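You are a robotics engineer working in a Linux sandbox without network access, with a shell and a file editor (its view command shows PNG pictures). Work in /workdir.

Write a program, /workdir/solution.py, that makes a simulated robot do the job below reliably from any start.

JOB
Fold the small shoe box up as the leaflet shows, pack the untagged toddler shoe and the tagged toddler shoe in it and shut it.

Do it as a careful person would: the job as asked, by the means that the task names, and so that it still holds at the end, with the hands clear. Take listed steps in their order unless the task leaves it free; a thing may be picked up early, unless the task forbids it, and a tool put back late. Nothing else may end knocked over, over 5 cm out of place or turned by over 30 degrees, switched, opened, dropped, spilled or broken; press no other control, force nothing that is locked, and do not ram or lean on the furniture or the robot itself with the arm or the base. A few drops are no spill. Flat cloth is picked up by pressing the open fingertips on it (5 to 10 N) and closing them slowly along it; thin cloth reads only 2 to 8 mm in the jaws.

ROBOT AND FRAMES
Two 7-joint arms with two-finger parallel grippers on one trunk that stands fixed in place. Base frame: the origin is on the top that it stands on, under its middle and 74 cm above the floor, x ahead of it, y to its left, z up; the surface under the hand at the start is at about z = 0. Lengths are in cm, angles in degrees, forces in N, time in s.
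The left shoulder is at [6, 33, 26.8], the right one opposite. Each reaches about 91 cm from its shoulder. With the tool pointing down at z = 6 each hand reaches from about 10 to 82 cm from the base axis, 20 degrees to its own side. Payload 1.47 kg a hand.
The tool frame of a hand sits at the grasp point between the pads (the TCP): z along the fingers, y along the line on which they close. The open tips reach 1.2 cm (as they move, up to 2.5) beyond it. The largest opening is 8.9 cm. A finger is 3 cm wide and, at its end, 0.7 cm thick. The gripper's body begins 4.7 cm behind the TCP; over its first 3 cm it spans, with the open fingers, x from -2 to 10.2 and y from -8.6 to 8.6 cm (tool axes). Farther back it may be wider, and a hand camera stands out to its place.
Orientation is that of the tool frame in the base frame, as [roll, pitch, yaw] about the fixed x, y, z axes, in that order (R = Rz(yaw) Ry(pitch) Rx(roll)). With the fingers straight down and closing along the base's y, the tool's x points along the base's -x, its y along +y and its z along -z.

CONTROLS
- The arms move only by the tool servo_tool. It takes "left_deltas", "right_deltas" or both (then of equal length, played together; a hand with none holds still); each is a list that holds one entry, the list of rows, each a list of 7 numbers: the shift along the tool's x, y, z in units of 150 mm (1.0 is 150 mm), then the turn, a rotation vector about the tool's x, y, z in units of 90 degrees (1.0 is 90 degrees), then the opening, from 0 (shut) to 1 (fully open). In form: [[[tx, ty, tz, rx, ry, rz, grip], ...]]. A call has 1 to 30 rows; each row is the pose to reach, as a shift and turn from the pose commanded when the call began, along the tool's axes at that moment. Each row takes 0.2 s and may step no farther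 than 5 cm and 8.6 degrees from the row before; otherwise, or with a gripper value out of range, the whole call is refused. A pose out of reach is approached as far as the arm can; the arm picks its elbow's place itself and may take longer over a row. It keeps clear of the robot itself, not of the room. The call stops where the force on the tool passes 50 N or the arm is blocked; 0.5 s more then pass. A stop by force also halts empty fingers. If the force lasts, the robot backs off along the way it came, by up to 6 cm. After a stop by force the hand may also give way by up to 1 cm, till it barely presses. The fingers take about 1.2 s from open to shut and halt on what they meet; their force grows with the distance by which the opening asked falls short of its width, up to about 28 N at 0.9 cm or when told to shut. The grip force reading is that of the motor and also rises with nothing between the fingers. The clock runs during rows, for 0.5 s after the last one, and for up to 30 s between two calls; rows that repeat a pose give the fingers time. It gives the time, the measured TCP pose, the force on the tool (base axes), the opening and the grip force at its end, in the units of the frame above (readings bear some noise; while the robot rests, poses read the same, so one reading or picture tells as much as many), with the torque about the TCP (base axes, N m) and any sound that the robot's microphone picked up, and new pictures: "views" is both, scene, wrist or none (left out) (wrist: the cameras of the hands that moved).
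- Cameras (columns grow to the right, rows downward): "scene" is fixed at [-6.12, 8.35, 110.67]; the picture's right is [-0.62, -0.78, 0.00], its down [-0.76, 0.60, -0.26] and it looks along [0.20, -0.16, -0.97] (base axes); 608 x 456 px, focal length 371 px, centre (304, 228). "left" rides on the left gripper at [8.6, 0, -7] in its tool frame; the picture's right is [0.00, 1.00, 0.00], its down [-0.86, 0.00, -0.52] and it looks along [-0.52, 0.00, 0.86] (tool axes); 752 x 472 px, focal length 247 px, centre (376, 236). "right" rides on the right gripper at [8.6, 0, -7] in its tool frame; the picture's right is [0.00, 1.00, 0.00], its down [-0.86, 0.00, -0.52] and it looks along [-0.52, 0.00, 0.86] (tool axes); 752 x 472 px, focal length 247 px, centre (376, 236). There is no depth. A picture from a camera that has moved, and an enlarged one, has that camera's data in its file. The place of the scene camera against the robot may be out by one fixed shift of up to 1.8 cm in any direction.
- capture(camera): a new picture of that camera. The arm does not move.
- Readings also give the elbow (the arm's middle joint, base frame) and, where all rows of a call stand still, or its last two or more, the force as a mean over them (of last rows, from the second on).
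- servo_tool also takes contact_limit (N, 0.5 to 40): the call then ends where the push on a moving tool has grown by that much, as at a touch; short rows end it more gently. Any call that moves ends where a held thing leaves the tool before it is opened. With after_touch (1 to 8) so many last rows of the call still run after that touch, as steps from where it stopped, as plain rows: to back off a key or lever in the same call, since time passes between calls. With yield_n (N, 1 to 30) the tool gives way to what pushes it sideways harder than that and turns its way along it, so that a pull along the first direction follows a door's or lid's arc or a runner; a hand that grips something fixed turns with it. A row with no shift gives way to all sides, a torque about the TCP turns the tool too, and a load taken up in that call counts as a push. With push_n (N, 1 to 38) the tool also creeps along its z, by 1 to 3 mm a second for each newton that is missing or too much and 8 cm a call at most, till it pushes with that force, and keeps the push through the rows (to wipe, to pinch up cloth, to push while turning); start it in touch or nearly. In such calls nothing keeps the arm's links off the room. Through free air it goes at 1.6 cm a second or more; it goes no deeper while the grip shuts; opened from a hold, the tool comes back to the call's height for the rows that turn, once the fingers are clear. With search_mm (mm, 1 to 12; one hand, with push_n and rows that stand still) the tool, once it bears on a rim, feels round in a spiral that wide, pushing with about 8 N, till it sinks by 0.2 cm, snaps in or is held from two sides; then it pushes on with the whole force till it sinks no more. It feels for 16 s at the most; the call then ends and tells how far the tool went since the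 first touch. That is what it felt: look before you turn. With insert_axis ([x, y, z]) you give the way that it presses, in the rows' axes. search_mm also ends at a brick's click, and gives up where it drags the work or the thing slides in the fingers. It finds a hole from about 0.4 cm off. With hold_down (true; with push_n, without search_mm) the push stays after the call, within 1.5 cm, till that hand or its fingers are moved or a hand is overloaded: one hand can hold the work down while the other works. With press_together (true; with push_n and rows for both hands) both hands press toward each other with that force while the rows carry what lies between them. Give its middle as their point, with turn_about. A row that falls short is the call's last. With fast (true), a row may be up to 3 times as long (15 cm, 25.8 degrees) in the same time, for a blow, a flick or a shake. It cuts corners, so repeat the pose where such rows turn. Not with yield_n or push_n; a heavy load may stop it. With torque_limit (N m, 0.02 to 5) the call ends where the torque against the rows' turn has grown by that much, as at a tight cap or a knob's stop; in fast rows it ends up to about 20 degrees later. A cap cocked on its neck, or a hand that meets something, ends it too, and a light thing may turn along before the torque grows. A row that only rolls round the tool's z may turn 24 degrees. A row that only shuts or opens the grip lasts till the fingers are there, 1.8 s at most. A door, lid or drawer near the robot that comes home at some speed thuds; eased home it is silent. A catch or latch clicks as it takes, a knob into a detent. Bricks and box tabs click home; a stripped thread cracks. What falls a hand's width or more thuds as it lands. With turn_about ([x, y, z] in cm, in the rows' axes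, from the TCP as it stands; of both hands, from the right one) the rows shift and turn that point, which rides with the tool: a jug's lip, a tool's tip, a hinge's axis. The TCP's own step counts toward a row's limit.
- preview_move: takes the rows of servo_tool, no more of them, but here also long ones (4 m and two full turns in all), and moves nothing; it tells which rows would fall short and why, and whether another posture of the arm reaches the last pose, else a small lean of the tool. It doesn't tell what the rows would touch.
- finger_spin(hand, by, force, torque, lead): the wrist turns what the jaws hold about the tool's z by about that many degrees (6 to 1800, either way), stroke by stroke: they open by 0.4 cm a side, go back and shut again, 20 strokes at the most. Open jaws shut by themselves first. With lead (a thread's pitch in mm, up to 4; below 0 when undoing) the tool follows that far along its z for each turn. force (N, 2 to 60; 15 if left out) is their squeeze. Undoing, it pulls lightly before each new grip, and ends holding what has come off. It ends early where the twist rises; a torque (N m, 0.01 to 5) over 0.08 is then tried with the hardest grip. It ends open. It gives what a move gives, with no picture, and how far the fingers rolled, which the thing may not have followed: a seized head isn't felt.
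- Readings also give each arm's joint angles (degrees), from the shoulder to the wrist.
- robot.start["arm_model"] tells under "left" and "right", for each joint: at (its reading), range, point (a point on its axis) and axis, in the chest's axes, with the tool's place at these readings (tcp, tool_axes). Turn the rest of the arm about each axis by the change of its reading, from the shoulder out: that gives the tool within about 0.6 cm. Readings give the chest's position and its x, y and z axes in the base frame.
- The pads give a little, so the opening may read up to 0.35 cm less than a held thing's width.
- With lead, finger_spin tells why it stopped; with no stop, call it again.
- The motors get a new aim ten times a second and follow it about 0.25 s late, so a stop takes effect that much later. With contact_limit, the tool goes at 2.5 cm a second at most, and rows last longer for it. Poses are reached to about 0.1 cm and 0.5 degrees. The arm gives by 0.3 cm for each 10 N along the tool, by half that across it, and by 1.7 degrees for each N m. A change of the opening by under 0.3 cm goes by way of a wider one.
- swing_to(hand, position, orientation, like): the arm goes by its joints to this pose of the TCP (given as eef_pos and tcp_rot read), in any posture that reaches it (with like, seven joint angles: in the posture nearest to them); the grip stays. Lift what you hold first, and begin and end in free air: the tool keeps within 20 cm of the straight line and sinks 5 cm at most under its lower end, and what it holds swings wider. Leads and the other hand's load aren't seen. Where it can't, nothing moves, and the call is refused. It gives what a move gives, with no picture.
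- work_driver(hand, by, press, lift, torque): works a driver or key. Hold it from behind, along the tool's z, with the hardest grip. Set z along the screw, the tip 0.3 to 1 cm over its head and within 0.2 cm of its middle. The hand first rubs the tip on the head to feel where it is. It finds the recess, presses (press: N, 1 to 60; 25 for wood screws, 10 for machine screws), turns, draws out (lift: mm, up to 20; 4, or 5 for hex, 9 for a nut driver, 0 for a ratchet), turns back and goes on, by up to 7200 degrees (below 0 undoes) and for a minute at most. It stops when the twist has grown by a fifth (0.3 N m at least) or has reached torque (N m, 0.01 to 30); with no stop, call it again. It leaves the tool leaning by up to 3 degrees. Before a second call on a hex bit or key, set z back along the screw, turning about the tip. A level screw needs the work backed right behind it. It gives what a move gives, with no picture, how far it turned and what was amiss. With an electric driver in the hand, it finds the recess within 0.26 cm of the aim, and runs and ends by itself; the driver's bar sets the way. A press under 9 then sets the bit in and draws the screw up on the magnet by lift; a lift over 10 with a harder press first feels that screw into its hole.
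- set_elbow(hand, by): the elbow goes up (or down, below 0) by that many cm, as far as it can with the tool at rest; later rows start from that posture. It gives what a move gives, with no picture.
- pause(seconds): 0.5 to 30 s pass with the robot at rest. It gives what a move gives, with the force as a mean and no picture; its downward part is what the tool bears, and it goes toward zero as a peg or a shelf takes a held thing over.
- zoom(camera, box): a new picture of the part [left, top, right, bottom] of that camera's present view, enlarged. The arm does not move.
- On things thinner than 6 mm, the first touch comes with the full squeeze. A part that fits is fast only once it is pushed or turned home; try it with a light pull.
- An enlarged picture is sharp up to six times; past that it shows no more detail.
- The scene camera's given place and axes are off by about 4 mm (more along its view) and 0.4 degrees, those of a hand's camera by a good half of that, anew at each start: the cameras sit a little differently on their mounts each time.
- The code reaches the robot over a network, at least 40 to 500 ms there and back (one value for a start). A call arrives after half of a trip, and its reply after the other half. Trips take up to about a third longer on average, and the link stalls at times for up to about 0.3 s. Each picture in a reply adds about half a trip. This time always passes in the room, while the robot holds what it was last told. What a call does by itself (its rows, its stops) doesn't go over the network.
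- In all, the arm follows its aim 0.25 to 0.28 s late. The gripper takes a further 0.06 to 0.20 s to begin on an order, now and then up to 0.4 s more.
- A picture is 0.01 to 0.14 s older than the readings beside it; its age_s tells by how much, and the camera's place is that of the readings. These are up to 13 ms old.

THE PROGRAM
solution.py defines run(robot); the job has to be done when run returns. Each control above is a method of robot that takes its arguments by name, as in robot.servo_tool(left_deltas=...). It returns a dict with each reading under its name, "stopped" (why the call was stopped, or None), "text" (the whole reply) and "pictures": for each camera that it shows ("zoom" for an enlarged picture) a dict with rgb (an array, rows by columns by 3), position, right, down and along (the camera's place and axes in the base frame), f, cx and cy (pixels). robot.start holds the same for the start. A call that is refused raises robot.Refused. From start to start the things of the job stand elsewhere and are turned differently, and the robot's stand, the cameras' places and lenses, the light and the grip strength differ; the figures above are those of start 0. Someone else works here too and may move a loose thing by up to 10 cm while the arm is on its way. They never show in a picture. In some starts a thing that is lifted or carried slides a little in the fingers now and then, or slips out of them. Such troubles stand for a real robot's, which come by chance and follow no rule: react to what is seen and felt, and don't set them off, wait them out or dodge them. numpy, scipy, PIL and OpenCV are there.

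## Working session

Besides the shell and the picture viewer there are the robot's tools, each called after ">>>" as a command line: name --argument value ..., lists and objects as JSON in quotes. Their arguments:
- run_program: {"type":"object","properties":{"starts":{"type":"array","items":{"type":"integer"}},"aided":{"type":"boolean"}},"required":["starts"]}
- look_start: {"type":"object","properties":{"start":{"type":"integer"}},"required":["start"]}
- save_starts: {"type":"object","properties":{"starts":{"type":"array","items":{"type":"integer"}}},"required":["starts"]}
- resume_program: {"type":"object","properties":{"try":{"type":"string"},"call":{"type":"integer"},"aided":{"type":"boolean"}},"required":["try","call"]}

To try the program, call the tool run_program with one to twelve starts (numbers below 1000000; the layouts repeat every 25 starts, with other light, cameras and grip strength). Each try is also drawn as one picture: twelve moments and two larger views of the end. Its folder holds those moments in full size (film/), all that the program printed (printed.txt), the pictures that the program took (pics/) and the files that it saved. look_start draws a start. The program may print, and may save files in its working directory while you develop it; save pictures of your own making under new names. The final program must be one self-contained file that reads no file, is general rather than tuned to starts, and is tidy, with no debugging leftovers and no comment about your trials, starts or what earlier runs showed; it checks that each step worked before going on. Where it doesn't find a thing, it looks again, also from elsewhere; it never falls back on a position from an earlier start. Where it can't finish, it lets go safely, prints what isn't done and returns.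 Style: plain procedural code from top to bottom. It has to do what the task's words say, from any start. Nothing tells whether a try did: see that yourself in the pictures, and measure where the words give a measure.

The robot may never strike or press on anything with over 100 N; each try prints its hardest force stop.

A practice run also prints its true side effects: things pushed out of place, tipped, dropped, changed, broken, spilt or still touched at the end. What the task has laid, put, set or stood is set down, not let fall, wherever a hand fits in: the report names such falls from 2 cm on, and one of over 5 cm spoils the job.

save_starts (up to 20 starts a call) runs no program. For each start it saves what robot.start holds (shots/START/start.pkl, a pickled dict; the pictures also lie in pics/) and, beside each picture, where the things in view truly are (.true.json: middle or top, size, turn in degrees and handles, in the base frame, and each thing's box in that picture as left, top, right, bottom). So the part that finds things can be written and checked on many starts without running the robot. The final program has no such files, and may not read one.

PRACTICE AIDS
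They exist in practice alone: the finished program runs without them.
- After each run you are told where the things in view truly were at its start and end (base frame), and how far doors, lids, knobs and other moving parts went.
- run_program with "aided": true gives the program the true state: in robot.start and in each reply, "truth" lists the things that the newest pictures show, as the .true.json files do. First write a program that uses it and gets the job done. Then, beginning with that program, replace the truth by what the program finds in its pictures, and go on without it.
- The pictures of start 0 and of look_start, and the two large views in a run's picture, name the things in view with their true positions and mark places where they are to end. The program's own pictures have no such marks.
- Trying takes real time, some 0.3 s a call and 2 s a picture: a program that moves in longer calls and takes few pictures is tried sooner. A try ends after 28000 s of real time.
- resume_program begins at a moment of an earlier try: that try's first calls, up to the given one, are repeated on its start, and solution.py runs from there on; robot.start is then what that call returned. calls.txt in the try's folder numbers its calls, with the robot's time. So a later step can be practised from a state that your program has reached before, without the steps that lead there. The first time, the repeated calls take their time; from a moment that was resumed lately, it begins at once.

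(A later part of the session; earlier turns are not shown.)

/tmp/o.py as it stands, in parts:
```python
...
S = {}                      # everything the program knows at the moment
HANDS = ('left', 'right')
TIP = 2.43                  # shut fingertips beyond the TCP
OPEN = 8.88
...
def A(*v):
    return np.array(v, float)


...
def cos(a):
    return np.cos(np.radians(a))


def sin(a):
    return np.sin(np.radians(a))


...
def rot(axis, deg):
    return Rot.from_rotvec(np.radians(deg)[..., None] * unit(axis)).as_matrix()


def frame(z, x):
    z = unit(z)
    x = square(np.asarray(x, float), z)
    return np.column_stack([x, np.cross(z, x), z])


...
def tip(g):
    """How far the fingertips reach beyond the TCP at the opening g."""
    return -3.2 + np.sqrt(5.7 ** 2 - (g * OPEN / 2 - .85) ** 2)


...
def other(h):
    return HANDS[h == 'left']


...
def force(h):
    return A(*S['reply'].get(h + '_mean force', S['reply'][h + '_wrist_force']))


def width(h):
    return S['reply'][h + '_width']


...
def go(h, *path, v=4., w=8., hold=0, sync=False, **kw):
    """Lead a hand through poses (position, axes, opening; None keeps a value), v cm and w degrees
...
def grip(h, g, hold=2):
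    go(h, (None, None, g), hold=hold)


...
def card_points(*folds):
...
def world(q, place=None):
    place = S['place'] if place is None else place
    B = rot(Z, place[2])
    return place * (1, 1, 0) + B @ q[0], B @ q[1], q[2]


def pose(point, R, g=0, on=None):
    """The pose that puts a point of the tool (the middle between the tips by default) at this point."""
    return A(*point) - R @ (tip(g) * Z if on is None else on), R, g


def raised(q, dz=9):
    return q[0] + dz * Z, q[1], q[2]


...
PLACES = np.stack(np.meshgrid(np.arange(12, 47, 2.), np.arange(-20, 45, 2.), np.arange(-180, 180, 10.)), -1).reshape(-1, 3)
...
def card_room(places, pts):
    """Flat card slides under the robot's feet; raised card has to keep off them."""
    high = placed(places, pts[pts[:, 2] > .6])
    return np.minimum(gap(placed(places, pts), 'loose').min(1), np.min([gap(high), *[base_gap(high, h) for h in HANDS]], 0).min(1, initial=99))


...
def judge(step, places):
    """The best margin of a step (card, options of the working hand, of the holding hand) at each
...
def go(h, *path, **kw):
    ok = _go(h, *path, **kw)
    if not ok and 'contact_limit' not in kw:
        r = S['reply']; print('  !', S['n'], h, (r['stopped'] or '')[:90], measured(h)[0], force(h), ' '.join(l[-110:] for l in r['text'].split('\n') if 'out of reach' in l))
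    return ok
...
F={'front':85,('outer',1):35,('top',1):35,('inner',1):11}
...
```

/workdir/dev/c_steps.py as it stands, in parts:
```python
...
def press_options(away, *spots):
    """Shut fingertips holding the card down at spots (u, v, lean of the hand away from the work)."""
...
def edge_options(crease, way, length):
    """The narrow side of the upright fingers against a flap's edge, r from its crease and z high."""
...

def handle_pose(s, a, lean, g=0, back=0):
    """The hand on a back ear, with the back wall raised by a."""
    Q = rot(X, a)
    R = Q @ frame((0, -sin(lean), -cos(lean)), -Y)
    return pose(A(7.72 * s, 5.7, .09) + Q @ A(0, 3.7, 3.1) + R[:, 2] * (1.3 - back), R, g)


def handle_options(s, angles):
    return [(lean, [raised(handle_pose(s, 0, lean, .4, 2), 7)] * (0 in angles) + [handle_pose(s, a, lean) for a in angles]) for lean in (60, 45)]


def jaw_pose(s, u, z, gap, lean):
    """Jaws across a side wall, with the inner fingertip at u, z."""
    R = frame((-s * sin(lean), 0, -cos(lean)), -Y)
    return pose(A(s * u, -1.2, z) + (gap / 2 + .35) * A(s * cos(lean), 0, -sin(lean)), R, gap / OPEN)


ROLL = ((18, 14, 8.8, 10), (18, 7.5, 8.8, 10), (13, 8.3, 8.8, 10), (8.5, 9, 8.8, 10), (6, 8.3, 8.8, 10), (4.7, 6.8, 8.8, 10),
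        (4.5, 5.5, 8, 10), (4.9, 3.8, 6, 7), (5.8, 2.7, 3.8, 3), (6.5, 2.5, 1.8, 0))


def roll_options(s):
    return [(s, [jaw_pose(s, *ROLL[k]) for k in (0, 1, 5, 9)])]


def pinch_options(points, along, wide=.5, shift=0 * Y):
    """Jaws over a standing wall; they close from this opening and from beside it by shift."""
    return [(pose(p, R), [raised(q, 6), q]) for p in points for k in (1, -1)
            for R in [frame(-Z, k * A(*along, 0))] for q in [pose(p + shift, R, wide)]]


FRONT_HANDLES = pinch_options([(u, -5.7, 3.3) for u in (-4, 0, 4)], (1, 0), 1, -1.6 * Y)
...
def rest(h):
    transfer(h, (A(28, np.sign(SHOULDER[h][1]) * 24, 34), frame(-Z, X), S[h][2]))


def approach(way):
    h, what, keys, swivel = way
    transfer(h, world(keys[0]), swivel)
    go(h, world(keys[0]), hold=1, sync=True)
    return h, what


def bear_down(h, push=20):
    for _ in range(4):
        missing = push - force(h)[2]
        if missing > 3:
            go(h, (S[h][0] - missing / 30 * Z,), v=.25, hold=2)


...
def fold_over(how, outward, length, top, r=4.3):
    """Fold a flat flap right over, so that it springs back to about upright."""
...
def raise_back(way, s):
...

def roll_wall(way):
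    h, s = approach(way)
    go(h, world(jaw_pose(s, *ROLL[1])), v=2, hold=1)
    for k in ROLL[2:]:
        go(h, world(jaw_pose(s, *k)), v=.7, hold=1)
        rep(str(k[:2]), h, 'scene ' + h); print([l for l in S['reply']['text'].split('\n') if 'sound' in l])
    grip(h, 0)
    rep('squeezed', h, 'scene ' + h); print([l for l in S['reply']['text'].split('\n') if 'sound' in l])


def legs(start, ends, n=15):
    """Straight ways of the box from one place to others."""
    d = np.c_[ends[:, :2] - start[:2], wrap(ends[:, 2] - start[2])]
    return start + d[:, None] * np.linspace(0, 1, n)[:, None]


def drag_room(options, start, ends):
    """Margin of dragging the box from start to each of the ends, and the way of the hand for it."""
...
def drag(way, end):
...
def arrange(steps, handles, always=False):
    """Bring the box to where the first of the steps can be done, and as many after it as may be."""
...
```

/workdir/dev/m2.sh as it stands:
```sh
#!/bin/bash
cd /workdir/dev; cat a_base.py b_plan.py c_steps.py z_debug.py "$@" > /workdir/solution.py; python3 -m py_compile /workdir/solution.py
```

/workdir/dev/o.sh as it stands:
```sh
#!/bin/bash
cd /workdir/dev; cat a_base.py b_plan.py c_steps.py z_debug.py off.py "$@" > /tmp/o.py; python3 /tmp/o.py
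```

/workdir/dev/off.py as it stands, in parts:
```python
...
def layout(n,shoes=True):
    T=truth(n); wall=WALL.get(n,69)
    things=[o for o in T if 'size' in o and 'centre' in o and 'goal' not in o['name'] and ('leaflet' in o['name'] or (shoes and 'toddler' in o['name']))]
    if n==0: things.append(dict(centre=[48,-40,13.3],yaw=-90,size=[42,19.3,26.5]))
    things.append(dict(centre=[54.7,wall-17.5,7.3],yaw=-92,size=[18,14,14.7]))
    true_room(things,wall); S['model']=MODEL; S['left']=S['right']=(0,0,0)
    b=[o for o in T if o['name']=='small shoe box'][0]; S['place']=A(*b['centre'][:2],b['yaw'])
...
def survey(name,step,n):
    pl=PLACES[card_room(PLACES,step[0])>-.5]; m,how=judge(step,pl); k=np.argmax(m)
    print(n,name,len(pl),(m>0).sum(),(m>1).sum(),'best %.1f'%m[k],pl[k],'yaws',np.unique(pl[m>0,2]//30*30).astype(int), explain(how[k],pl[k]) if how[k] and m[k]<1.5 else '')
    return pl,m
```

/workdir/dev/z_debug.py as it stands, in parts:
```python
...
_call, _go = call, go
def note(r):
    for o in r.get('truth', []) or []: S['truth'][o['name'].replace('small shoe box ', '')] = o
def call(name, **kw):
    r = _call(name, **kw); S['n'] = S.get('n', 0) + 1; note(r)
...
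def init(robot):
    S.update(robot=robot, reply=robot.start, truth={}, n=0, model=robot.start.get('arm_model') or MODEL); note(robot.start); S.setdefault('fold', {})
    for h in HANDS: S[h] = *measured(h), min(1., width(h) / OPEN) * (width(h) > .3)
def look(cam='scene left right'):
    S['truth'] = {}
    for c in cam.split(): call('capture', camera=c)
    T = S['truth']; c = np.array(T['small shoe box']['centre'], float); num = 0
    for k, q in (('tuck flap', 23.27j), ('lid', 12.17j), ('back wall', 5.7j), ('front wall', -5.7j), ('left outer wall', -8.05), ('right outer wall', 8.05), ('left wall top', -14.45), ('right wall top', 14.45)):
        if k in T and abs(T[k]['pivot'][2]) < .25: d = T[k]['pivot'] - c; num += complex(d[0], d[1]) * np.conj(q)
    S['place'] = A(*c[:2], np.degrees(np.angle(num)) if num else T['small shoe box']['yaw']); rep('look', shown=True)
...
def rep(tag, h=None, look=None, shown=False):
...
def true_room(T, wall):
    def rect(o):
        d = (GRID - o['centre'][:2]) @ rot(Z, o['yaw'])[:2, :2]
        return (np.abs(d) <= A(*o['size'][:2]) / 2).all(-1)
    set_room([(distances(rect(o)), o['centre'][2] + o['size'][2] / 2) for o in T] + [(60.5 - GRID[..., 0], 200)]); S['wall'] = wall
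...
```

>>> resume_program --try "033_start10" --call 271 --aided true

```text
start 10: the program ran to its end; ended at 498 s after 2 calls; force stops 0; side effects: none; picture: runs/034_start10/film.png
truly, at the start (base frame, cm): small shoe box middle [17.3, 7.3, 0.1], turned -100.0 degrees; untagged toddler shoe middle [35.4, 30.7, 2.6], turned 63.0 degrees; small shoe box inside top [17.7, 7.3, 0.2], turned -100.0 degrees; tagged toddler shoe middle [19.4, -31.1, 2.6], turned 52.0 degrees; small shoe box tuck flap middle [43.0, 2.8, 0.1], turned to -0.0 degrees (shut 90.0, open 0.0); small shoe box right lid wing middle [33.1, -5.3, 0.1], turned to 0.0 degrees (shut 90.0, open 0.0); small shoe box lid middle [34.7, 4.3, 0.1], turned to -0.0 degrees (shut 90.0, open 0.0); box leaflet middle [48.7, -33.7, 13.3], turned -96.0 degrees; small shoe box right back ear middle [24.1, -4.4, 0.1], turned to 0.0 degrees (shut 90.0, open 0.0); small shoe box left lid wing middle [36.5, 13.7, 0.1], turned to 0.0 degrees (shut 90.0, open 0.0); packed blue carton middle [54.7, 41.5, 11.0], turned -92.0 degrees; small shoe box back wall middle [26.1, 5.8, 0.1], turned to -0.0 degrees (shut 90.0, open 0.0); small shoe box left back ear middle [27.7, 16.0, 0.1], turned to 0.0 degrees (shut 90.0, open 0.0); packed blue carton middle [54.5, 42.0, 3.7], turned -87.0 degrees; small shoe box left inner wall middle [20.5, 25.2, 0.1], turned to 0.0 degrees (shut 90.0, open 0.0); small shoe box right outer wall middle [15.3, -3.8, 0.1], turned to -0.0 degrees (shut 90.0, open 0.0)
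truly, at the end (base frame, cm): small shoe box middle [36.2, -3.9, 0.1], turned 10.0 degrees; untagged toddler shoe middle [35.4, 30.9, 2.6], turned 66.0 degrees; small shoe box inside top [36.2, -3.5, 0.2], turned 10.0 degrees; tagged toddler shoe middle [19.4, -31.1, 2.6], turned 52.0 degrees; box leaflet middle [43.9, -30.2, 13.3], turned -129.0 degrees; small shoe box tuck flap middle [31.8, 21.8, 0.1], turned to 0.2 degrees (shut 90.0, open 0.0); small shoe box left front ear middle [29.0, -8.7, 3.3], turned to 86.5 degrees (shut 90.0, open 0.0); small shoe box front wall middle [37.3, -9.8, 3.3], turned to 85.2 degrees (shut 90.0, open 0.0); small shoe box lid middle [33.2, 13.5, 0.1], turned to -0.0 degrees (shut 90.0, open 0.0); small shoe box left lid wing middle [23.7, 12.0, 0.2], turned to 1.3 degrees (shut 90.0, open 0.0); small shoe box right lid wing middle [42.7, 15.3, 0.1], turned to 0.5 degrees (shut 90.0, open 0.0); small shoe box left outer wall middle [25.1, -5.9, 0.1], turned to 0.0 degrees (shut 90.0, open 0.0); small shoe box left wall top middle [21.7, -6.5, 0.1], turned to 1.1 degrees (shut 90.0, open 0.0); small shoe box right back ear middle [42.2, 6.0, 2.6], turned to 96.5 degrees (shut 90.0, open 0.0); small shoe box left inner wall middle [18.4, -7.0, 0.2], turned to -0.0 degrees (shut 90.0, open 0.0); small shoe box right front ear middle [44.8, -6.0, 3.3], turned to 84.9 degrees (shut 90.0, open 0.0)
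truly, parts that move: small shoe box tuck flap turns from 90 (shut) to 0 (open) degrees: -0 at the start, -0 to 0.2 on the way, 0.2 at the end; small shoe box right lid wing turns from 90 (shut) to 0 (open) degrees: 0 at the start, 0 to 0.6 on the way, 0.5 at the end; small shoe box lid turns from 90 (shut) to 0 (open) degrees: -0 at the start, -0 to 0.3 on the way, -0 at the end; small shoe box right back ear turns from 90 (shut) to 0 (open) degrees: 0 at the start, 0 to 168.2 on the way, 96.5 at the end; small shoe box left lid wing turns from 90 (shut) to 0 (open) degrees: 0 at the start, 0 to 1.3 on the way, 1.3 at the end; small shoe box back wall turns from 90 (shut) to 0 (open) degrees: -0 at the start, -0.3 to 1.4 on the way, -0 at the end; small shoe box left back ear turns from 90 (shut) to 0 (open) degrees: 0 at the start, 0 to 1.6 on the way, 1.3 at the end; small shoe box left inner wall turns from 90 (shut) to 0 (open) degrees: 0 at the start, 0 to 0 on the way, -0 at the end
 2 look box[36.2, -3.9, 0.1] 10.0 t0 fw=85 lfe=86 rbe=96 rfe=85
```

```bash
cd /workdir/dev && python3 - <<'EOF'
s=open('z_debug.py').read()
s=s.replace("""def note(r):
    for o in r.get('truth', []) or []: S['truth'][o['name'].replace('small shoe box ', '')] = o
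""","""KEY = {'front wall': 'front', 'back wall': 'back', 'lid': 'lid', 'tuck flap': 'tuck'}
for _s, _n in ((1, 'right '), (-1, 'left ')):
    for _a, _b in (('front ear',) * 2, ('back ear',) * 2, ('lid wing', 'wing'), ('outer wall', 'outer'), ('wall top', 'top'), ('inner wall', 'inner')): KEY[_n + _a] = _b, _s
ALL = {}
def note(r):
    for o in r.get('truth', []) or []:
        k = o['name'].replace('small shoe box ', ''); S['truth'][k] = ALL[k] = o
def sound(): return ' '.join(l for l in S['reply']['text'].split('\\n') if 'sound' in l.lower() or 'click' in l)
def truth_room(wall=59):
    T = [ALL[k] for k in ('box leaflet', 'tagged toddler shoe', 'untagged toddler shoe') if k in ALL and k not in S.get('packed', ())]
    true_room(T + [dict(centre=[54.7, wall - 17.5, 7.3], yaw=-92, size=[18, 14, 14.7])], wall)
def truth_fold():
    S['fold'].update({KEY[k]: o['now'] for k, o in S['truth'].items() if k in KEY})
""")
open('z_debug.py','w').write(s)
EOF
cat > e20.py <<'EOF'
def run(robot):
    init(robot); S['fold']=F={'front':85,('outer',1):25,('top',1):0,('inner',1):51}
    for s in (1,-1): F['front ear',s]=F['back ear',s]=90
    look(); truth_room(); s=-1
    card=card_points(F)
    how=arrange([(card,edge_options((7.8*s,8.3),(s,0),5.4),press_options((-s,0),(-5*s,8.3,22),(-5*s,16,15)))],FRONT_HANDLES)
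    for h in HANDS: rest(h)
    fold_over(how,(s,0),5.4,164,3.8); look()
    if S['truth'].get('left back ear',{}).get('now',0)<80: return
    up=card_points({**F,'back':90})
    R=(np.r_[card,up],[o for o in handle_options(-1,(0,45,90)) if o[0]==60],[])
    L=(up,roll_options(1),[o for o in handle_options(-1,(90,)) if o[0]==60])
    places=PLACES[card_room(PLACES,R[0])>0]
    mR,hR=judge(R,places); k=mR>0; places,mR,hR=places[k],mR[k],hR[k]
    mL,hL=judge(L,places); k=np.array([bool(a) and a['aid'][0]==b['work'][0] for a,b in zip(hL,hR)])&(mL>0)
    places,mR,hR,mL,hL=places[k],mR[k],hR[k],mL[k],hL[k]
    room,drags=drag_room(FRONT_HANDLES,S['place'],places)
    k=np.argmax(np.minimum(np.minimum(mR,mL+.5),room+1)); print(len(places),places[k],mR[k],mL[k],room[k])
    drag(drags[k]['work'],places[k]); look()
    for h in HANDS: rest(h)
    raise_back(hR[k]['work'],-1); F['back']=90
    h=hR[k]['work'][0]; bear_down(h,8); rep('down',h,'scene')
    roll_wall(hL[k]['work'])
EOF
./m2.sh e20.py
```

```text
(no output)
```

>>> resume_program --try "033_start10" --call 271 --aided true

```text
start 10: the program ran to its end; ended at 668 s after 108 calls; force stops 0; side effects: baby box left back ear is still touched; baby box right side is still touched; baby box right inner is still touched; picture: runs/035_start10/film.png
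truly, at the start (base frame, cm): small shoe box middle [17.3, 7.3, 0.1], turned -100.0 degrees; untagged toddler shoe middle [35.4, 30.7, 2.6], turned 63.0 degrees; small shoe box inside top [17.7, 7.3, 0.2], turned -100.0 degrees; tagged toddler shoe middle [19.4, -31.1, 2.6], turned 52.0 degrees; small shoe box tuck flap middle [43.0, 2.8, 0.1], turned to -0.0 degrees (shut 90.0, open 0.0); small shoe box right lid wing middle [33.1, -5.3, 0.1], turned to 0.0 degrees (shut 90.0, open 0.0); small shoe box lid middle [34.7, 4.3, 0.1], turned to -0.0 degrees (shut 90.0, open 0.0); box leaflet middle [48.7, -33.7, 13.3], turned -96.0 degrees; small shoe box right back ear middle [24.1, -4.4, 0.1], turned to 0.0 degrees (shut 90.0, open 0.0); small shoe box left lid wing middle [36.5, 13.7, 0.1], turned to 0.0 degrees (shut 90.0, open 0.0); packed blue carton middle [54.7, 41.5, 11.0], turned -92.0 degrees; small shoe box back wall middle [26.1, 5.8, 0.1], turned to -0.0 degrees (shut 90.0, open 0.0); small shoe box left back ear middle [27.7, 16.0, 0.1], turned to 0.0 degrees (shut 90.0, open 0.0); packed blue carton middle [54.5, 42.0, 3.7], turned -87.0 degrees; small shoe box left inner wall middle [20.5, 25.2, 0.1], turned to 0.0 degrees (shut 90.0, open 0.0); small shoe box right outer wall middle [15.3, -3.8, 0.1], turned to -0.0 degrees (shut 90.0, open 0.0)
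truly, at the end (base frame, cm): small shoe box middle [31.7, 2.2, 0.1], turned 102.0 degrees; untagged toddler shoe middle [35.4, 30.9, 2.6], turned 66.0 degrees; small shoe box inside top [31.3, 2.1, 0.2], turned 102.0 degrees; tagged toddler shoe middle [19.4, -31.1, 2.6], turned 52.0 degrees; small shoe box left back ear middle [30.2, -6.2, 3.1], turned to 88.8 degrees (shut 90.0, open 0.0); small shoe box right inner wall middle [30.1, 9.6, 3.6], turned to 126.4 degrees (shut 90.0, open 0.0); small shoe box right outer wall middle [30.1, 10.0, 3.3], turned to 90.4 degrees (shut 90.0, open 0.0); small shoe box right wall top middle [30.1, 9.8, 6.7], turned to 53.1 degrees (shut 90.0, open 0.0); small shoe box right front ear middle [33.5, 10.5, 3.4], turned to 90.0 degrees (shut 90.0, open 0.0); small shoe box left front ear middle [36.7, -5.0, 3.4], turned to 86.4 degrees (shut 90.0, open 0.0); small shoe box left outer wall middle [34.0, -8.9, 0.1], turned to 0.1 degrees (shut 90.0, open 0.0); small shoe box left wall top middle [34.6, -12.3, 0.1], turned to 0.9 degrees (shut 90.0, open 0.0); small shoe box back wall middle [26.1, 1.0, 3.3], turned to 89.9 degrees (shut 90.0, open 0.0); small shoe box front wall middle [37.6, 3.4, 3.2], turned to 83.9 degrees (shut 90.0, open 0.0); small shoe box left lid wing middle [25.9, -8.9, 11.8], turned to 1.1 degrees (shut 90.0, open 0.0); small shoe box left inner wall middle [35.3, -15.6, 0.2], turned to -0.0 degrees (shut 90.0, open 0.0)
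truly, parts that move: small shoe box tuck flap turns from 90 (shut) to 0 (open) degrees: -0 at the start, -0 to 0.2 on the way, 0.1 at the end; small shoe box right lid wing turns from 90 (shut) to 0 (open) degrees: 0 at the start, 0 to 0.5 on the way, 0.5 at the end; small shoe box lid turns from 90 (shut) to 0 (open) degrees: -0 at the start, -23.1 to 0.1 on the way, -23.1 at the end; small shoe box right back ear turns from 90 (shut) to 0 (open) degrees: 0 at the start, 0 to 96.5 on the way, 89.9 at the end; small shoe box left lid wing turns from 90 (shut) to 0 (open) degrees: 0 at the start, 0 to 1.3 on the way, 1.1 at the end; small shoe box back wall turns from 90 (shut) to 0 (open) degrees: -0 at the start, -0.1 to 89.9 on the way, 89.9 at the end; small shoe box left back ear turns from 90 (shut) to 0 (open) degrees: 0 at the start, 0 to 166 on the way, 88.8 at the end; small shoe box left inner wall turns from 90 (shut) to 0 (open) degrees: 0 at the start, 0 to 0 on the way, -0 at the end
 3 look box[36.2, -3.9, 0.1] 10.0 t0 fw=85 lfe=86 rbe=96 rfe=85
drag [36.2  -3.9   9.75] [36. -2. 30.] 1285 2.1279064178466798 1.0 2.0
 16 look box[36.1, -1.8, 0.1] 30.0 t0 fw=85 lfe=86 rbe=96 rfe=85 riw=45 row=40
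margin [2.62] ('right', 0) ('left', 0)
 36 top p[-5.72 8.3  1.03] F[ 0.2 -0.1 0.1] w0.01
 42 look box[36.5, -1.9, 0.1] 31.0 t0 lbe=96 lfe=86 rbe=96 riw=45
18 [ 32.   2. 100.] 0.8102023033964993 1.0294798657722506 0.2999999523162842
 59 look box[31.9, 2.0, 0.1] 100.0 t0 fw=85 lbe=95 lfe=86 rbe=96 rfe=85 riw=45 row=39
refused right [ 27.1 -42.6  25.9 158.5 -16.4  75.4  72.8] [ 37.48 -34.26  48.81 173.   -26.65  57.81 100.06] it found no way there; nothing moved
refused right [ 49.  -28.4  34.6 172.1 -35.6  62.2 107.4] [ 40.95 -35.86  57.92 173.71 -58.57  35.76 136.28] it found no way there; nothing moved
 70 ear p[-7.77 8.24 2.46] F[ 0.1 0. -0. ] w0.20
 71 back up p[-7.67 3.26 2.72] F[-0.4 0.9 2.8] w0.20 box[31.7, 2.2, 0.1] 101.0 t0 bw=90 fw=84 lbe=89 lfe=86 lid=-23 rbe=96 rfe=85 row=38
 74 down p[-7.68 3.25 2.71] F[-0.6 1.  6.2] w0.20 box[31.8, 2.2, 0.1] 101.0 t0 bw=90 fw=84 lbe=89 lfe=86 lid=-23 rbe=96 rfe=85 row=38
 80 (13, 8.3) p[17.7 -1.05 7.49] F[ 0.4 -0.2 -0.3] w8.78 box[31.8, 2.3, 0.1] 101.0 t0 bw=90 fw=84 lbe=89 lfe=86 lid=-23 rfe=85 riw=49 row=50 rwt=2
[]
 83 (8.5, 9) p[13.25 -1.12 8.19] F[ 0.2 -0.1 -0.2] w8.78 box[31.8, 2.3, 0.1] 101.0 t0 bw=90 lbe=89 lfe=86 rbe=96 rfe=87 riw=57 row=72 rwt=4
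[]
 86 (6, 8.3) p[10.79 -1.21 7.47] F[1.3 0.1 0.9] w8.78 box[31.8, 2.3, 0.1] 101.0 t0 bw=90 lbe=89 lfe=86 rbe=96 rfe=89 riw=66 row=85 rwt=6
[]
 89 (4.7, 6.8) p[ 9.46 -1.14 6.05] F[-0.2 -0.4 -0.5] w8.78 box[31.8, 2.3, 0.1] 101.0 t0 bw=90 fw=83 lbe=89 lfe=86 rbe=96 rfe=90 riw=83 row=90 rwt=10
[]
 92 (4.5, 5.5) p[ 8.81 -1.2  4.91] F[ 0.  0.1 -0.3] w8.06 box[31.8, 2.3, 0.1] 101.0 t0 bw=90 fw=83 lbe=89 lfe=86 rbe=96 rfe=90 riw=102 row=90 rwt=11
[]
 95 (4.9, 3.8) p[ 8.31 -1.15 3.36] F[-1.2 0.1 0.7] w5.99 box[31.8, 2.3, 0.1] 101.0 t0 bw=90 fw=84 lbe=89 lfe=86 rbe=94 rfe=89 riw=128 row=89 rwt=9
[]
 98 (5.8, 2.7) p[ 8.04 -1.12 2.57] F[-2.2 0.7 -0.5] w3.85 box[31.7, 2.4, 0.1] 102.0 t0 bw=90 fw=84 lbe=88 lfe=86 rbe=92 rfe=90 riw=139 row=90 rwt=15
[]
101 (6.5, 2.5) p[ 7.9 -1.22 2.52] F[ 1.1 -0.9 -0.1] w1.63 box[31.7, 2.4, 0.1] 102.0 t0 bw=90 fw=84 lbe=88 lfe=86 rbe=91 rfe=90 riw=132 row=90 rwt=34
[]
104 squeezed p[ 8.09 -1.3  2.5 ] F[ 3.8 -3.  0.1] w0.66 box[31.7, 2.2, 0.1] 102.0 t0 bw=90 fw=84 lbe=89 lfe=86 rbe=90 rfe=90 riw=126 row=90 rwt=53
[]
```

```bash
cd /workdir/dev
cat > e21.py <<'EOF'
def run(robot):
    init(robot); look('scene'); h='left' if width('left')>.4 else 'right'; S[h]=(*S[h][:2],0); S[other(h)]=(*S[other(h)][:2],0)
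    rep('start',h,'scene '+h)
    for i in range(4):
        go(h,(S[h][0]-.35*Z,),v=.2,hold=2); s=sound(); rep('down '+s,h,'scene '+h)
    grip(h,.2); s=sound(); rep('open '+s,h,'scene '+h)
    grip(h,.35); s=sound(); rep('open '+s,h,'scene '+h)
EOF
./m2.sh e21.py; tail -2 ../runs/035_start10/calls.txt
```

```text
376 667.8 s capture
377 668.0 s capture
```

>>> resume_program --try "035_start10" --call 379 --aided true

```text
refused: call: 1 to 377 in that try
```

>>> resume_program --try "035_start10" --call 377 --aided true

```text
start 10: the program ran to its end; ended at 680 s after 21 calls; force stops 0; side effects: baby box left back ear is still touched; baby box right inner is still touched; picture: runs/036_start10/film.png
truly, at the start (base frame, cm): small shoe box middle [17.3, 7.3, 0.1], turned -100.0 degrees; untagged toddler shoe middle [35.4, 30.7, 2.6], turned 63.0 degrees; small shoe box inside top [17.7, 7.3, 0.2], turned -100.0 degrees; tagged toddler shoe middle [19.4, -31.1, 2.6], turned 52.0 degrees; small shoe box tuck flap middle [43.0, 2.8, 0.1], turned to -0.0 degrees (shut 90.0, open 0.0); small shoe box right lid wing middle [33.1, -5.3, 0.1], turned to 0.0 degrees (shut 90.0, open 0.0); small shoe box lid middle [34.7, 4.3, 0.1], turned to -0.0 degrees (shut 90.0, open 0.0); box leaflet middle [48.7, -33.7, 13.3], turned -96.0 degrees; small shoe box right back ear middle [24.1, -4.4, 0.1], turned to 0.0 degrees (shut 90.0, open 0.0); small shoe box left lid wing middle [36.5, 13.7, 0.1], turned to 0.0 degrees (shut 90.0, open 0.0); packed blue carton middle [54.7, 41.5, 11.0], turned -92.0 degrees; small shoe box back wall middle [26.1, 5.8, 0.1], turned to -0.0 degrees (shut 90.0, open 0.0); small shoe box left back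 ear middle [27.7, 16.0, 0.1], turned to 0.0 degrees (shut 90.0, open 0.0); packed blue carton middle [54.5, 42.0, 3.7], turned -87.0 degrees; small shoe box left inner wall middle [20.5, 25.2, 0.1], turned to 0.0 degrees (shut 90.0, open 0.0); small shoe box right outer wall middle [15.3, -3.8, 0.1], turned to -0.0 degrees (shut 90.0, open 0.0)
truly, at the end (base frame, cm): small shoe box middle [31.8, 2.2, 0.1], turned 101.0 degrees; untagged toddler shoe middle [35.4, 30.9, 2.6], turned 66.0 degrees; small shoe box inside top [31.4, 2.1, 0.2], turned 101.0 degrees; tagged toddler shoe middle [19.4, -31.1, 2.6], turned 52.0 degrees; small shoe box right outer wall middle [30.3, 10.2, 3.3], turned to 89.6 degrees (shut 90.0, open 0.0); small shoe box right inner wall middle [30.5, 9.0, 3.8], turned to 119.0 degrees (shut 90.0, open 0.0); small shoe box left back ear middle [30.3, -6.1, 3.1], turned to 89.1 degrees (shut 90.0, open 0.0); small shoe box right front ear middle [33.7, 10.6, 3.4], turned to 89.5 degrees (shut 90.0, open 0.0); small shoe box right wall top middle [30.3, 10.0, 6.7], turned to 44.7 degrees (shut 90.0, open 0.0); small shoe box left front ear middle [36.8, -5.0, 3.4], turned to 86.4 degrees (shut 90.0, open 0.0); small shoe box left outer wall middle [34.0, -8.9, 0.1], turned to 0.5 degrees (shut 90.0, open 0.0); small shoe box left wall top middle [34.7, -12.2, 0.2], turned to 0.9 degrees (shut 90.0, open 0.0); small shoe box back wall middle [26.3, 1.1, 3.3], turned to 90.2 degrees (shut 90.0, open 0.0); small shoe box front wall middle [37.7, 3.4, 3.2], turned to 83.9 degrees (shut 90.0, open 0.0); small shoe box left lid wing middle [26.0, -8.8, 11.8], turned to 1.1 degrees (shut 90.0, open 0.0); small shoe box left inner wall middle [35.3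, -15.6, 0.2], turned to -0.0 degrees (shut 90.0, open 0.0)
truly, parts that move: small shoe box tuck flap turns from 90 (shut) to 0 (open) degrees: -0 at the start, -0 to 0.2 on the way, 0.1 at the end; small shoe box right lid wing turns from 90 (shut) to 0 (open) degrees: 0 at the start, 0 to 0.5 on the way, 0.5 at the end; small shoe box lid turns from 90 (shut) to 0 (open) degrees: -0 at the start, -23.4 to 0.1 on the way, -23.4 at the end; small shoe box right back ear turns from 90 (shut) to 0 (open) degrees: 0 at the start, 0 to 96.5 on the way, 89.5 at the end; small shoe box left lid wing turns from 90 (shut) to 0 (open) degrees: 0 at the start, 0 to 1.3 on the way, 1.1 at the end; small shoe box back wall turns from 90 (shut) to 0 (open) degrees: -0 at the start, -0.1 to 90.4 on the way, 90.2 at the end; small shoe box left back ear turns from 90 (shut) to 0 (open) degrees: 0 at the start, 0 to 166.8 on the way, 89.1 at the end; small shoe box left inner wall turns from 90 (shut) to 0 (open) degrees: 0 at the start, 0 to 0 on the way, -0 at the end
 1 look box[31.9, 2.2, 0.1] 101.0 t0 bw=90 fw=84 lbe=90 lfe=86 rbe=90 rfe=90 riw=127 row=90 rwt=53
 1 start p[ 7.87 -1.32 2.49] F[ 2.7 -2.  0.7] w0.64 box[31.9, 2.2, 0.1] 101.0 t0 bw=90 fw=84 lbe=90 lfe=86 rbe=90 rfe=90 riw=127 row=90 rwt=53
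 4 down p[ 7.74 -1.39 2.41] F[ 6.3 0.4 10.3] w0.64 box[31.9, 2.1, 0.1] 100.0 t0 bw=90 fw=84 lbe=90 lfe=86 rbe=90 rfe=90 riw=126 row=90 rwt=54
 7 down p[ 7.67 -1.38 2.39] F[14.  6.2 28.6] w0.58 box[31.9, 2.0, 0.1] 100.0 t0 bw=90 fw=84 lbe=90 lfe=86 rbe=90 rfe=90 riw=125 row=90 rwt=55
 10 down p[ 7.54 -1.58 2.16] F[14.1 5. 34.2] w0.63 box[32.0, 1.9, 0.1] 100.0 t0 bw=90 fw=84 lbe=91 lfe=86 rbe=90 rfe=90 riw=124 row=90 rwt=55
 13 down p[ 7.53 -1.66 1.66] F[12.9 2.6 33.2] w0.63 box[32.0, 1.9, 0.1] 100.0 t0 bw=90 fw=84 lbe=91 lfe=86 rbe=90 rfe=90 riw=124 row=90 rwt=56
 16 open p[ 7.59 -1.2  1.14] F[ 1.5 -0.1 4.8] w1.81 box[31.8, 2.2, 0.1] 101.0 t0 bw=90 fw=84 lbe=89 lfe=86 rbe=90 rfe=90 riw=124 row=90 rwt=47
 19 open p[ 7.58 -1.21 1.18] F[-0.4 -0.1 0. ] w3.10 box[31.8, 2.2, 0.1] 101.0 t0 bw=90 fw=84 lbe=89 lfe=86 rbe=90 rfe=90 riw=119 row=90 rwt=45
```

```bash
cd /workdir/dev && cat > e21.py <<'EOF'
def run(robot):
    init(robot); look('scene'); h='left' if width('left')>.4 else 'right'; S[h]=(*S[h][:2],0); S[other(h)]=(*S[other(h)][:2],0)
    def at(v,z,lean,gap,u=7.75):
        R=frame((0,sin(lean),-cos(lean)),-Y)
        return world(pose((u,v,z),R,gap/OPEN,A(1.5,0,TIP)))
    go(h,at(-2.7,2.5,0,1.2),hold=2); rep('open',h,'scene '+h)
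    go(h,at(0.5,2.2,26,1.2),w=4,hold=2); rep('lean',h,'scene '+h)
    for z in (1.7,1.4,1.1,.8,.6,.4):
        go(h,at(0.5,z,26,1.2),v=.2,hold=2); s=sound(); rep('down '+s,h,'scene '+h)
        if force(h)[2]>9: break
    grip(h,0); s=sound(); rep('shut '+s,h,'scene '+h)
    grip(h,.35); s=sound(); rep('open '+s,h,'scene '+h)
EOF
./m2.sh e21.py
```

```text
(no output)
```

>>> resume_program --try "035_start10" --call 377 --aided true

```text
start 10: the program ran to its end; ended at 687 s after 28 calls; force stops 0; side effects: baby box left back ear is still touched; baby box right roll is still touched; baby box right inner is still touched; picture: runs/037_start10/film.png
truly, at the start (base frame, cm): small shoe box middle [17.3, 7.3, 0.1], turned -100.0 degrees; untagged toddler shoe middle [35.4, 30.7, 2.6], turned 63.0 degrees; small shoe box inside top [17.7, 7.3, 0.2], turned -100.0 degrees; tagged toddler shoe middle [19.4, -31.1, 2.6], turned 52.0 degrees; small shoe box tuck flap middle [43.0, 2.8, 0.1], turned to -0.0 degrees (shut 90.0, open 0.0); small shoe box right lid wing middle [33.1, -5.3, 0.1], turned to 0.0 degrees (shut 90.0, open 0.0); small shoe box lid middle [34.7, 4.3, 0.1], turned to -0.0 degrees (shut 90.0, open 0.0); box leaflet middle [48.7, -33.7, 13.3], turned -96.0 degrees; small shoe box right back ear middle [24.1, -4.4, 0.1], turned to 0.0 degrees (shut 90.0, open 0.0); small shoe box left lid wing middle [36.5, 13.7, 0.1], turned to 0.0 degrees (shut 90.0, open 0.0); packed blue carton middle [54.7, 41.5, 11.0], turned -92.0 degrees; small shoe box back wall middle [26.1, 5.8, 0.1], turned to -0.0 degrees (shut 90.0, open 0.0); small shoe box left back ear middle [27.7, 16.0, 0.1], turned to 0.0 degrees (shut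 90.0, open 0.0); packed blue carton middle [54.5, 42.0, 3.7], turned -87.0 degrees; small shoe box left inner wall middle [20.5, 25.2, 0.1], turned to 0.0 degrees (shut 90.0, open 0.0); small shoe box right outer wall middle [15.3, -3.8, 0.1], turned to -0.0 degrees (shut 90.0, open 0.0)
truly, at the end (base frame, cm): small shoe box middle [31.1, 2.1, 0.1], turned 105.0 degrees; small shoe box inside top [30.7, 2.0, 0.2], turned 105.0 degrees; tagged toddler shoe middle [19.4, -31.1, 2.6], turned 52.0 degrees; small shoe box right outer wall middle [29.0, 9.8, 3.3], turned to 90.6 degrees (shut 90.0, open 0.0); small shoe box right inner wall middle [29.3, 8.5, 3.5], turned to 84.3 degrees (shut 90.0, open 0.0); small shoe box left back ear middle [30.1, -6.5, 3.1], turned to 85.8 degrees (shut 90.0, open 0.0); small shoe box right front ear middle [32.4, 10.5, 3.4], turned to 91.8 degrees (shut 90.0, open 0.0); small shoe box right wall top middle [29.0, 9.6, 6.5], turned to 79.6 degrees (shut 90.0, open 0.0); small shoe box left front ear middle [36.5, -4.7, 3.4], turned to 86.4 degrees (shut 90.0, open 0.0); small shoe box left outer wall middle [34.0, -8.8, 0.1], turned to 0.5 degrees (shut 90.0, open 0.0); small shoe box left wall top middle [34.9, -12.2, 0.2], turned to 0.9 degrees (shut 90.0, open 0.0); small shoe box back wall middle [25.6, 0.6, 3.3], turned to 91.0 degrees (shut 90.0, open 0.0); small shoe box front wall middle [36.9, 3.6, 3.2], turned to 84.0 degrees (shut 90.0, open 0.0); small shoe box left lid wing middle [26.1, -9.3, 11.8], turned to 1.1 degrees (shut 90.0, open 0.0); small shoe box left inner wall middle [35.8, -15.4, 0.2], turned to -0.0 degrees (shut 90.0, open 0.0); small shoe box right lid wing middle [21.1, 9.4, 11.8], turned to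 0.5 degrees (shut 90.0, open 0.0)
truly, parts that move: small shoe box tuck flap turns from 90 (shut) to 0 (open) degrees: -0 at the start, -0 to -0 on the way, -0 at the end; small shoe box right lid wing turns from 90 (shut) to 0 (open) degrees: 0 at the start, 0 to 0.5 on the way, 0.5 at the end; small shoe box lid turns from 90 (shut) to 0 (open) degrees: -0 at the start, -23.3 to -0 on the way, -23.3 at the end; small shoe box right back ear turns from 90 (shut) to 0 (open) degrees: 0 at the start, 0 to 0 on the way, 0 at the end; small shoe box left lid wing turns from 90 (shut) to 0 (open) degrees: 0 at the start, 0 to 1.1 on the way, 1.1 at the end; small shoe box back wall turns from 90 (shut) to 0 (open) degrees: -0 at the start, -0 to 91 on the way, 91 at the end; small shoe box left back ear turns from 90 (shut) to 0 (open) degrees: 0 at the start, 0 to 89.6 on the way, 85.8 at the end; small shoe box left inner wall turns from 90 (shut) to 0 (open) degrees: 0 at the start, 0 to 0 on the way, -0 at the end
 1 look box[31.9, 2.2, 0.1] 101.0 t0 bw=90 fw=84 lbe=90 lfe=86 rfe=90 riw=127 row=90 rwt=53
 2 open p[ 7.59 -1.13 2.47] F[ 1.3 -0.2 0.6] w1.27 box[31.8, 2.2, 0.1] 101.0 t0 bw=90 fw=84 lbe=89 lfe=86 rfe=90 riw=128 row=90 rwt=42
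 5 lean p[7.76 1.75 2.93] F[ 8.7 -4.2 3.7] w1.43 box[30.9, 2.2, 0.1] 106.0 t0 bw=91 fw=84 lbe=85 lfe=86 rfe=90 riw=129 row=90 rwt=41
 8 down p[7.74 1.86 2.48] F[10.6 -2.  6.4] w1.38 box[30.9, 2.2, 0.1] 106.0 t0 bw=91 fw=84 lbe=85 lfe=86 rfe=90 riw=128 row=90 rwt=43
 11 down p[7.75 1.88 2.15] F[ 8.2 -0.9 6.5] w1.32 box[30.9, 2.2, 0.1] 106.0 t0 bw=91 fw=84 lbe=85 lfe=86 rfe=90 riw=127 row=90 rwt=46
 14 down p[7.75 1.94 1.91] F[ 8.1 -1.  6.4] w1.32 box[31.0, 2.2, 0.1] 106.0 t0 bw=91 fw=84 lbe=85 lfe=86 lid=-23 rfe=90 riw=127 row=90 rwt=46
 17 down p[7.72 1.85 1.63] F[ 8.1 -0.2 8.4] w1.32 box[31.0, 2.2, 0.1] 106.0 t0 bw=91 fw=84 lbe=85 lfe=86 lid=-23 riw=126 row=90 rwt=48
 20 down p[7.72 1.79 1.49] F[10.4 1.1 16.6] w1.37 box[31.0, 2.1, 0.1] 106.0 t0 bw=91 fw=84 lbe=85 lfe=86 lid=-23 rfe=91 riw=120 row=90 rwt=54
 23 shut p[7.86 1.66 1.47] F[13.  0.1 15.4] w0.88 box[31.1, 2.1, 0.1] 105.0 t0 bw=91 fw=84 lbe=86 lfe=86 rfe=90 riw=126 row=90 rwt=54
 26 open p[7.53 1.7 1.43] F[ 7.6 -1.6 8.2] w3.10 box[31.1, 2.1, 0.1] 105.0 t0 bw=91 fw=84 lbe=86 lfe=86 rfe=92 riw=84 row=91 rwt=80
```

```bash
cd /workdir/dev
python3 - <<'EOF'
s=open('c_steps.py').read()
old=s[s.index("def handle_pose"):s.index("def pinch_options")]
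new='''def handle_pose(s, a, lean, g=0, back=0):
    """The hand on a back ear, with the back wall raised by a."""
    Q = rot(X, a)
    R = Q @ frame((0, -sin(lean), -cos(lean)), -Y)
    return pose(A(7.72 * s, 5.7, .09) + Q @ A(0, 6.6 - lean / 15, 2.45) - back * R[:, 2], R, g)


def handle_options(s):
    return [(lean, [raised(handle_pose(s, 0, lean, .4, 2), 7), *[handle_pose(s, a, lean) for a in (0, 45, 90)]]) for lean in (60, 45)]


def jaw_pose(s, u, z, gap, lean=0):
    """Jaws across a side wall and leaning to the front, the low corner of the inner fingertip at u, z."""
    R = frame((-s * sin(lean), sin(26), -cos(26)), -Y)
    return pose((s * u, .5, z), R, gap / OPEN, A(1.5, s * (gap / 2 + .35), tip(gap / OPEN)))


ROLL = ((18, 14, 8.8, 10), (18, 7.5, 8.8, 10), (13, 8.3, 8.8, 10), (8.5, 9, 8.8, 10), (6, 8.3, 8.8, 10), (4.7, 6.8, 8.8, 10),
        (4.5, 5.5, 8, 10), (4.9, 3.8, 6, 7), (5.3, 2.4, 4, 2), (5.3, 1.3, 3.6, 0))


def roll_options(s):
    return [(s, [jaw_pose(s, *ROLL[k]) for k in (0, 1, 5, 9)])]


'''
s=s.replace(old,new)
old=s[s.index("def roll_wall"):s.index("def legs")]
new='''def roll_wall(way):
    h, s = approach(way)

    def at(*k):
        return world(jaw_pose(s, *k))
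    go(h, at(*ROLL[1]), v=2, hold=1)
    go(h, *[at(*k) for k in ROLL[2:]], v=.6, hold=1); rep('rolled ' + sound(), h, 'scene ' + h)
    go(h, at(5.3, .4, 3.6), v=.2, hold=4); rep('ironed ' + sound(), h, 'scene ' + h)
    go(h, at(5.3, 1, 3.6), at(6.9, 1, 1), v=.2, hold=3); rep('closed ' + sound(), h, 'scene ' + h)
    go(h, at(6.9, .4, 1), v=.2, hold=2); rep('pressed ' + sound(), h, 'scene ' + h)
    grip(h, 0); rep('squeezed ' + sound(), h, 'scene ' + h)
    go(h, at(5.9, 1.5, 3), v=.3, hold=2); rep('open ' + sound(), h, 'scene ' + h)


'''
s=s.replace(old,new)
open('c_steps.py','w').write(s)
EOF
cat > t4.py <<'EOF'
for n in (10,0,5,6,3,2,11):
  for shoes in (True,False):
    layout(n,shoes)
    for s in (1,-1):
        F={'front':85,('outer',s):35,('top',s):35,('inner',s):11}
        for t in (1,-1): F['front ear',t]=F['back ear',t]=90
        survey('lock%d %s'%(s,shoes),(card_points(F,{**F,'back':90,'lid':-23}),roll_options(s),handle_options(-s)),n)
EOF
time ./o.sh t4.py
```

```text
10 lock1 True 3047 42 0 best 0.1 [ 32.  16. 120.] yaws [ 90 120] l0 ['loose-cam@3 0.4', 'room-cam@3 0.4'] | aid-30 ['room-wrist@1 1.5'] | apart 0.1 linkL-linkR@3
10 lock-1 True 2904 5 0 best 0.1 [26. 42. 70.] yaws [60] r0 ['loose-cam@3 0.4', 'room-cam@3 0.4', 'osh-block@0 1.8', 'D 43.9 62.5'] | aid0 ['D 16.4 28.4', 'roll 169'] | apart 0.1 linkR-linkL@3
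10 lock1 False 6749 65 0 best 0.1 [ 32.  16. 120.] yaws [ 90 120] l0 [] | aid-30 ['room-wrist@1 1.5'] | apart 0.1 linkL-linkR@3
10 lock-1 False 6697 52 0 best 0.1 [26. 42. 70.] yaws [-180    0   30   60] r0 ['osh-block@0 1.8', 'D 43.9 62.5'] | aid0 ['D 16.4 28.4', 'roll 169'] | apart 0.1 linkR-linkL@3
0 lock1 True 3838 89 0 best 0.1 [ 36.  16. 120.] yaws [ 60  90 120] l0 [] | aid0 ['room-C@1 1.3'] | apart 0.1 linkL-linkR@3
0 lock-1 True 3771 9 0 best 0.1 [36.  4. 20.] yaws [ 0 30 60] r-30 [] | aid30 [] | apart 0.1 linkR-linkL@3
0 lock1 False 6672 94 0 best 0.1 [ 32.  16. 120.] yaws [ 60  90 120] l0 [] | aid-30 ['room-wrist@1 1.5'] | apart 0.1 linkL-linkR@3
0 lock-1 False 6602 9 0 best 0.1 [36.  4. 20.] yaws [ 0 30 60] r-30 [] | aid30 [] | apart 0.1 linkR-linkL@3
5 lock1 True 927 0 0 best -1.6 [ 28.  30. 120.] yaws [] l0 ['loose-linkR@3 2.0', 'room-linkR@3 2.0'] | aid30 ['loose-f25@3 -0.8', 'room-f25@3 -0.8', 'D 36.4 63.9'] | apart 0.1 linkL-linkR@3
5 lock-1 True 1031 0 0 best -0.3 [38. 26. 20.] yaws [] r0 ['loose-flange@3 -0.3', 'room-flange@3 -0.3', 'osh-block@0 0.9'] | aid0 ['loose-linkR@1 0.5', 'room-linkR@1 0.5', 'roll 160'] | apart 0.1 linkR-linkL@3
5 lock1 False 3204 0 0 best -1.0 [16. -4. 90.] yaws [] l0 ['D 16.0 29.2'] | aid-30 ['loose-flange@3 -0.3', 'room-flange@3 -0.3', 'D 15.9 29.7'] | apart -0.2 linkL-linkR@3
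5 lock-1 False 3115 21 0 best 0.1 [32. 38. 70.] yaws [30 60] r0 ['loose-cam@0 0.7', 'room-cam@0 0.7', 'D 43.0 61.5'] | aid-30 ['loose-cam@3 1.3', 'room-cam@3 1.3'] | apart 0.1 linkR-linkL@3
6 lock1 True 2551 0 0 best -0.2 [ 34.  28. 110.] yaws [] l0 [] | aid0 ['loose-f50@3 0.5', 'room-f25@0 0.1', 'D 39.0 63.2'] | apart 0.1 linkL-linkR@3
6 lock-1 True 2639 11 0 best 0.1 [38. 26. 20.] yaws [ 0 30] r0 ['room-f25@1 0.2', 'osh-block@0 0.9'] | aid0 ['loose-linkR@1 0.5', 'room-linkR@1 0.5', 'roll 160'] | apart 0.1 linkR-linkL@3
6 lock1 False 3594 0 0 best -0.2 [ 34.  28. 110.] yaws [] l0 [] | aid0 ['loose-f50@3 0.5', 'room-f25@0 0.1', 'D 39.0 63.2'] | apart 0.1 linkL-linkR@3
6 lock-1 False 3485 34 0 best 0.1 [38. 26. 20.] yaws [ 0 30 60] r0 ['room-f25@1 0.2', 'osh-block@0 0.9'] | aid0 ['loose-linkR@1 0.5', 'room-linkR@1 0.5', 'roll 160'] | apart 0.1 linkR-linkL@3
3 lock1 True 236 0 0 best -3.6 [20. 10. 50.] yaws [] r30 ['loose-C@2 0.7', 'room-C@2 0.7', 'D 42.3 62.9'] | aid-30 ['loose-cam@3 0.1', 'room-linkL@2 -0.6', 'D 14.7 33.0'] | apart -3.6 C-C@3
3 lock-1 True 171 0 0 best -99.0 [30.  4. 80.] yaws [] 
3 lock1 False 3922 0 0 best -0.2 [ 34.  28. 110.] yaws [] l0 [] | aid0 ['loose-f50@3 1.1', 'room-f25@0 0.1', 'D 39.0 63.2'] | apart 0.1 linkL-linkR@3
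3 lock-1 False 3813 42 0 best 0.1 [38. 26. 20.] yaws [ 0 30 60] r0 ['room-f25@1 0.2', 'osh-block@0 0.9'] | aid0 ['loose-linkR@1 0.5', 'room-linkR@1 0.5', 'roll 160'] | apart 0.1 linkR-linkL@3
2 lock1 True 1279 0 0 best -1.1 [ 28.  24. 110.] yaws [] l0 [] | aid0 ['loose-f25@3 -1.1', 'room-f25@3 -1.1', 'D 35.3 61.9'] | apart -0.2 linkL-linkR@3
2 lock-1 True 1337 0 0 best -0.3 [ 22.   6. 100.] yaws [] r0 ['loose-flange@1 1.7', 'room-flange@1 1.7'] | aid30 ['room-body2L@1 0.7', 'D 16.5 30.7'] | apart -0.2 linkR-linkL@3
2 lock1 False 4564 1 0 best 0.1 [ 24.   0. 100.] yaws [90] l0 [] | aid0 ['loose-flange@3 0.7', 'room-flange@3 0.7'] | apart 0.1 linkL-linkR@3
2 lock-1 False 4520 38 0 best 0.1 [38. 26. 20.] yaws [ 0 30 60] r0 ['room-f25@1 0.2', 'osh-block@0 0.9'] | aid0 ['loose-linkR@1 0.5', 'room-linkR@1 0.5', 'roll 160'] | apart 0.1 linkR-linkL@3
11 lock1 True 2080 0 0 best -0.2 [ 34.  28. 110.] yaws [] l0 [] | aid0 ['loose-f50@3 0.5', 'room-f25@0 0.1', 'D 39.0 63.2'] | apart 0.1 linkL-linkR@3
11 lock-1 True 2195 6 0 best 0.1 [38. 26. 20.] yaws [ 0 30] r0 ['room-f25@1 0.2', 'osh-block@0 0.9'] | aid0 ['loose-linkR@1 0.5', 'room-linkR@1 0.5', 'roll 160'] | apart 0.1 linkR-linkL@3
11 lock1 False 3921 0 0 best -0.2 [ 34.  28. 110.] yaws [] l0 [] | aid0 ['loose-f50@3 0.5', 'room-f25@0 0.1', 'D 39.0 63.2'] | apart 0.1 linkL-linkR@3
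11 lock-1 False 3832 39 0 best 0.1 [38. 26. 20.] yaws [ 0 30 60] r0 ['room-f25@1 0.2', 'osh-block@0 0.9'] | aid0 ['loose-linkR@1 0.5', 'room-linkR@1 0.5', 'roll 160'] | apart 0.1 linkR-linkL@3
real	1m52.012s
user	1m28.824s
sys	0m23.172s
```

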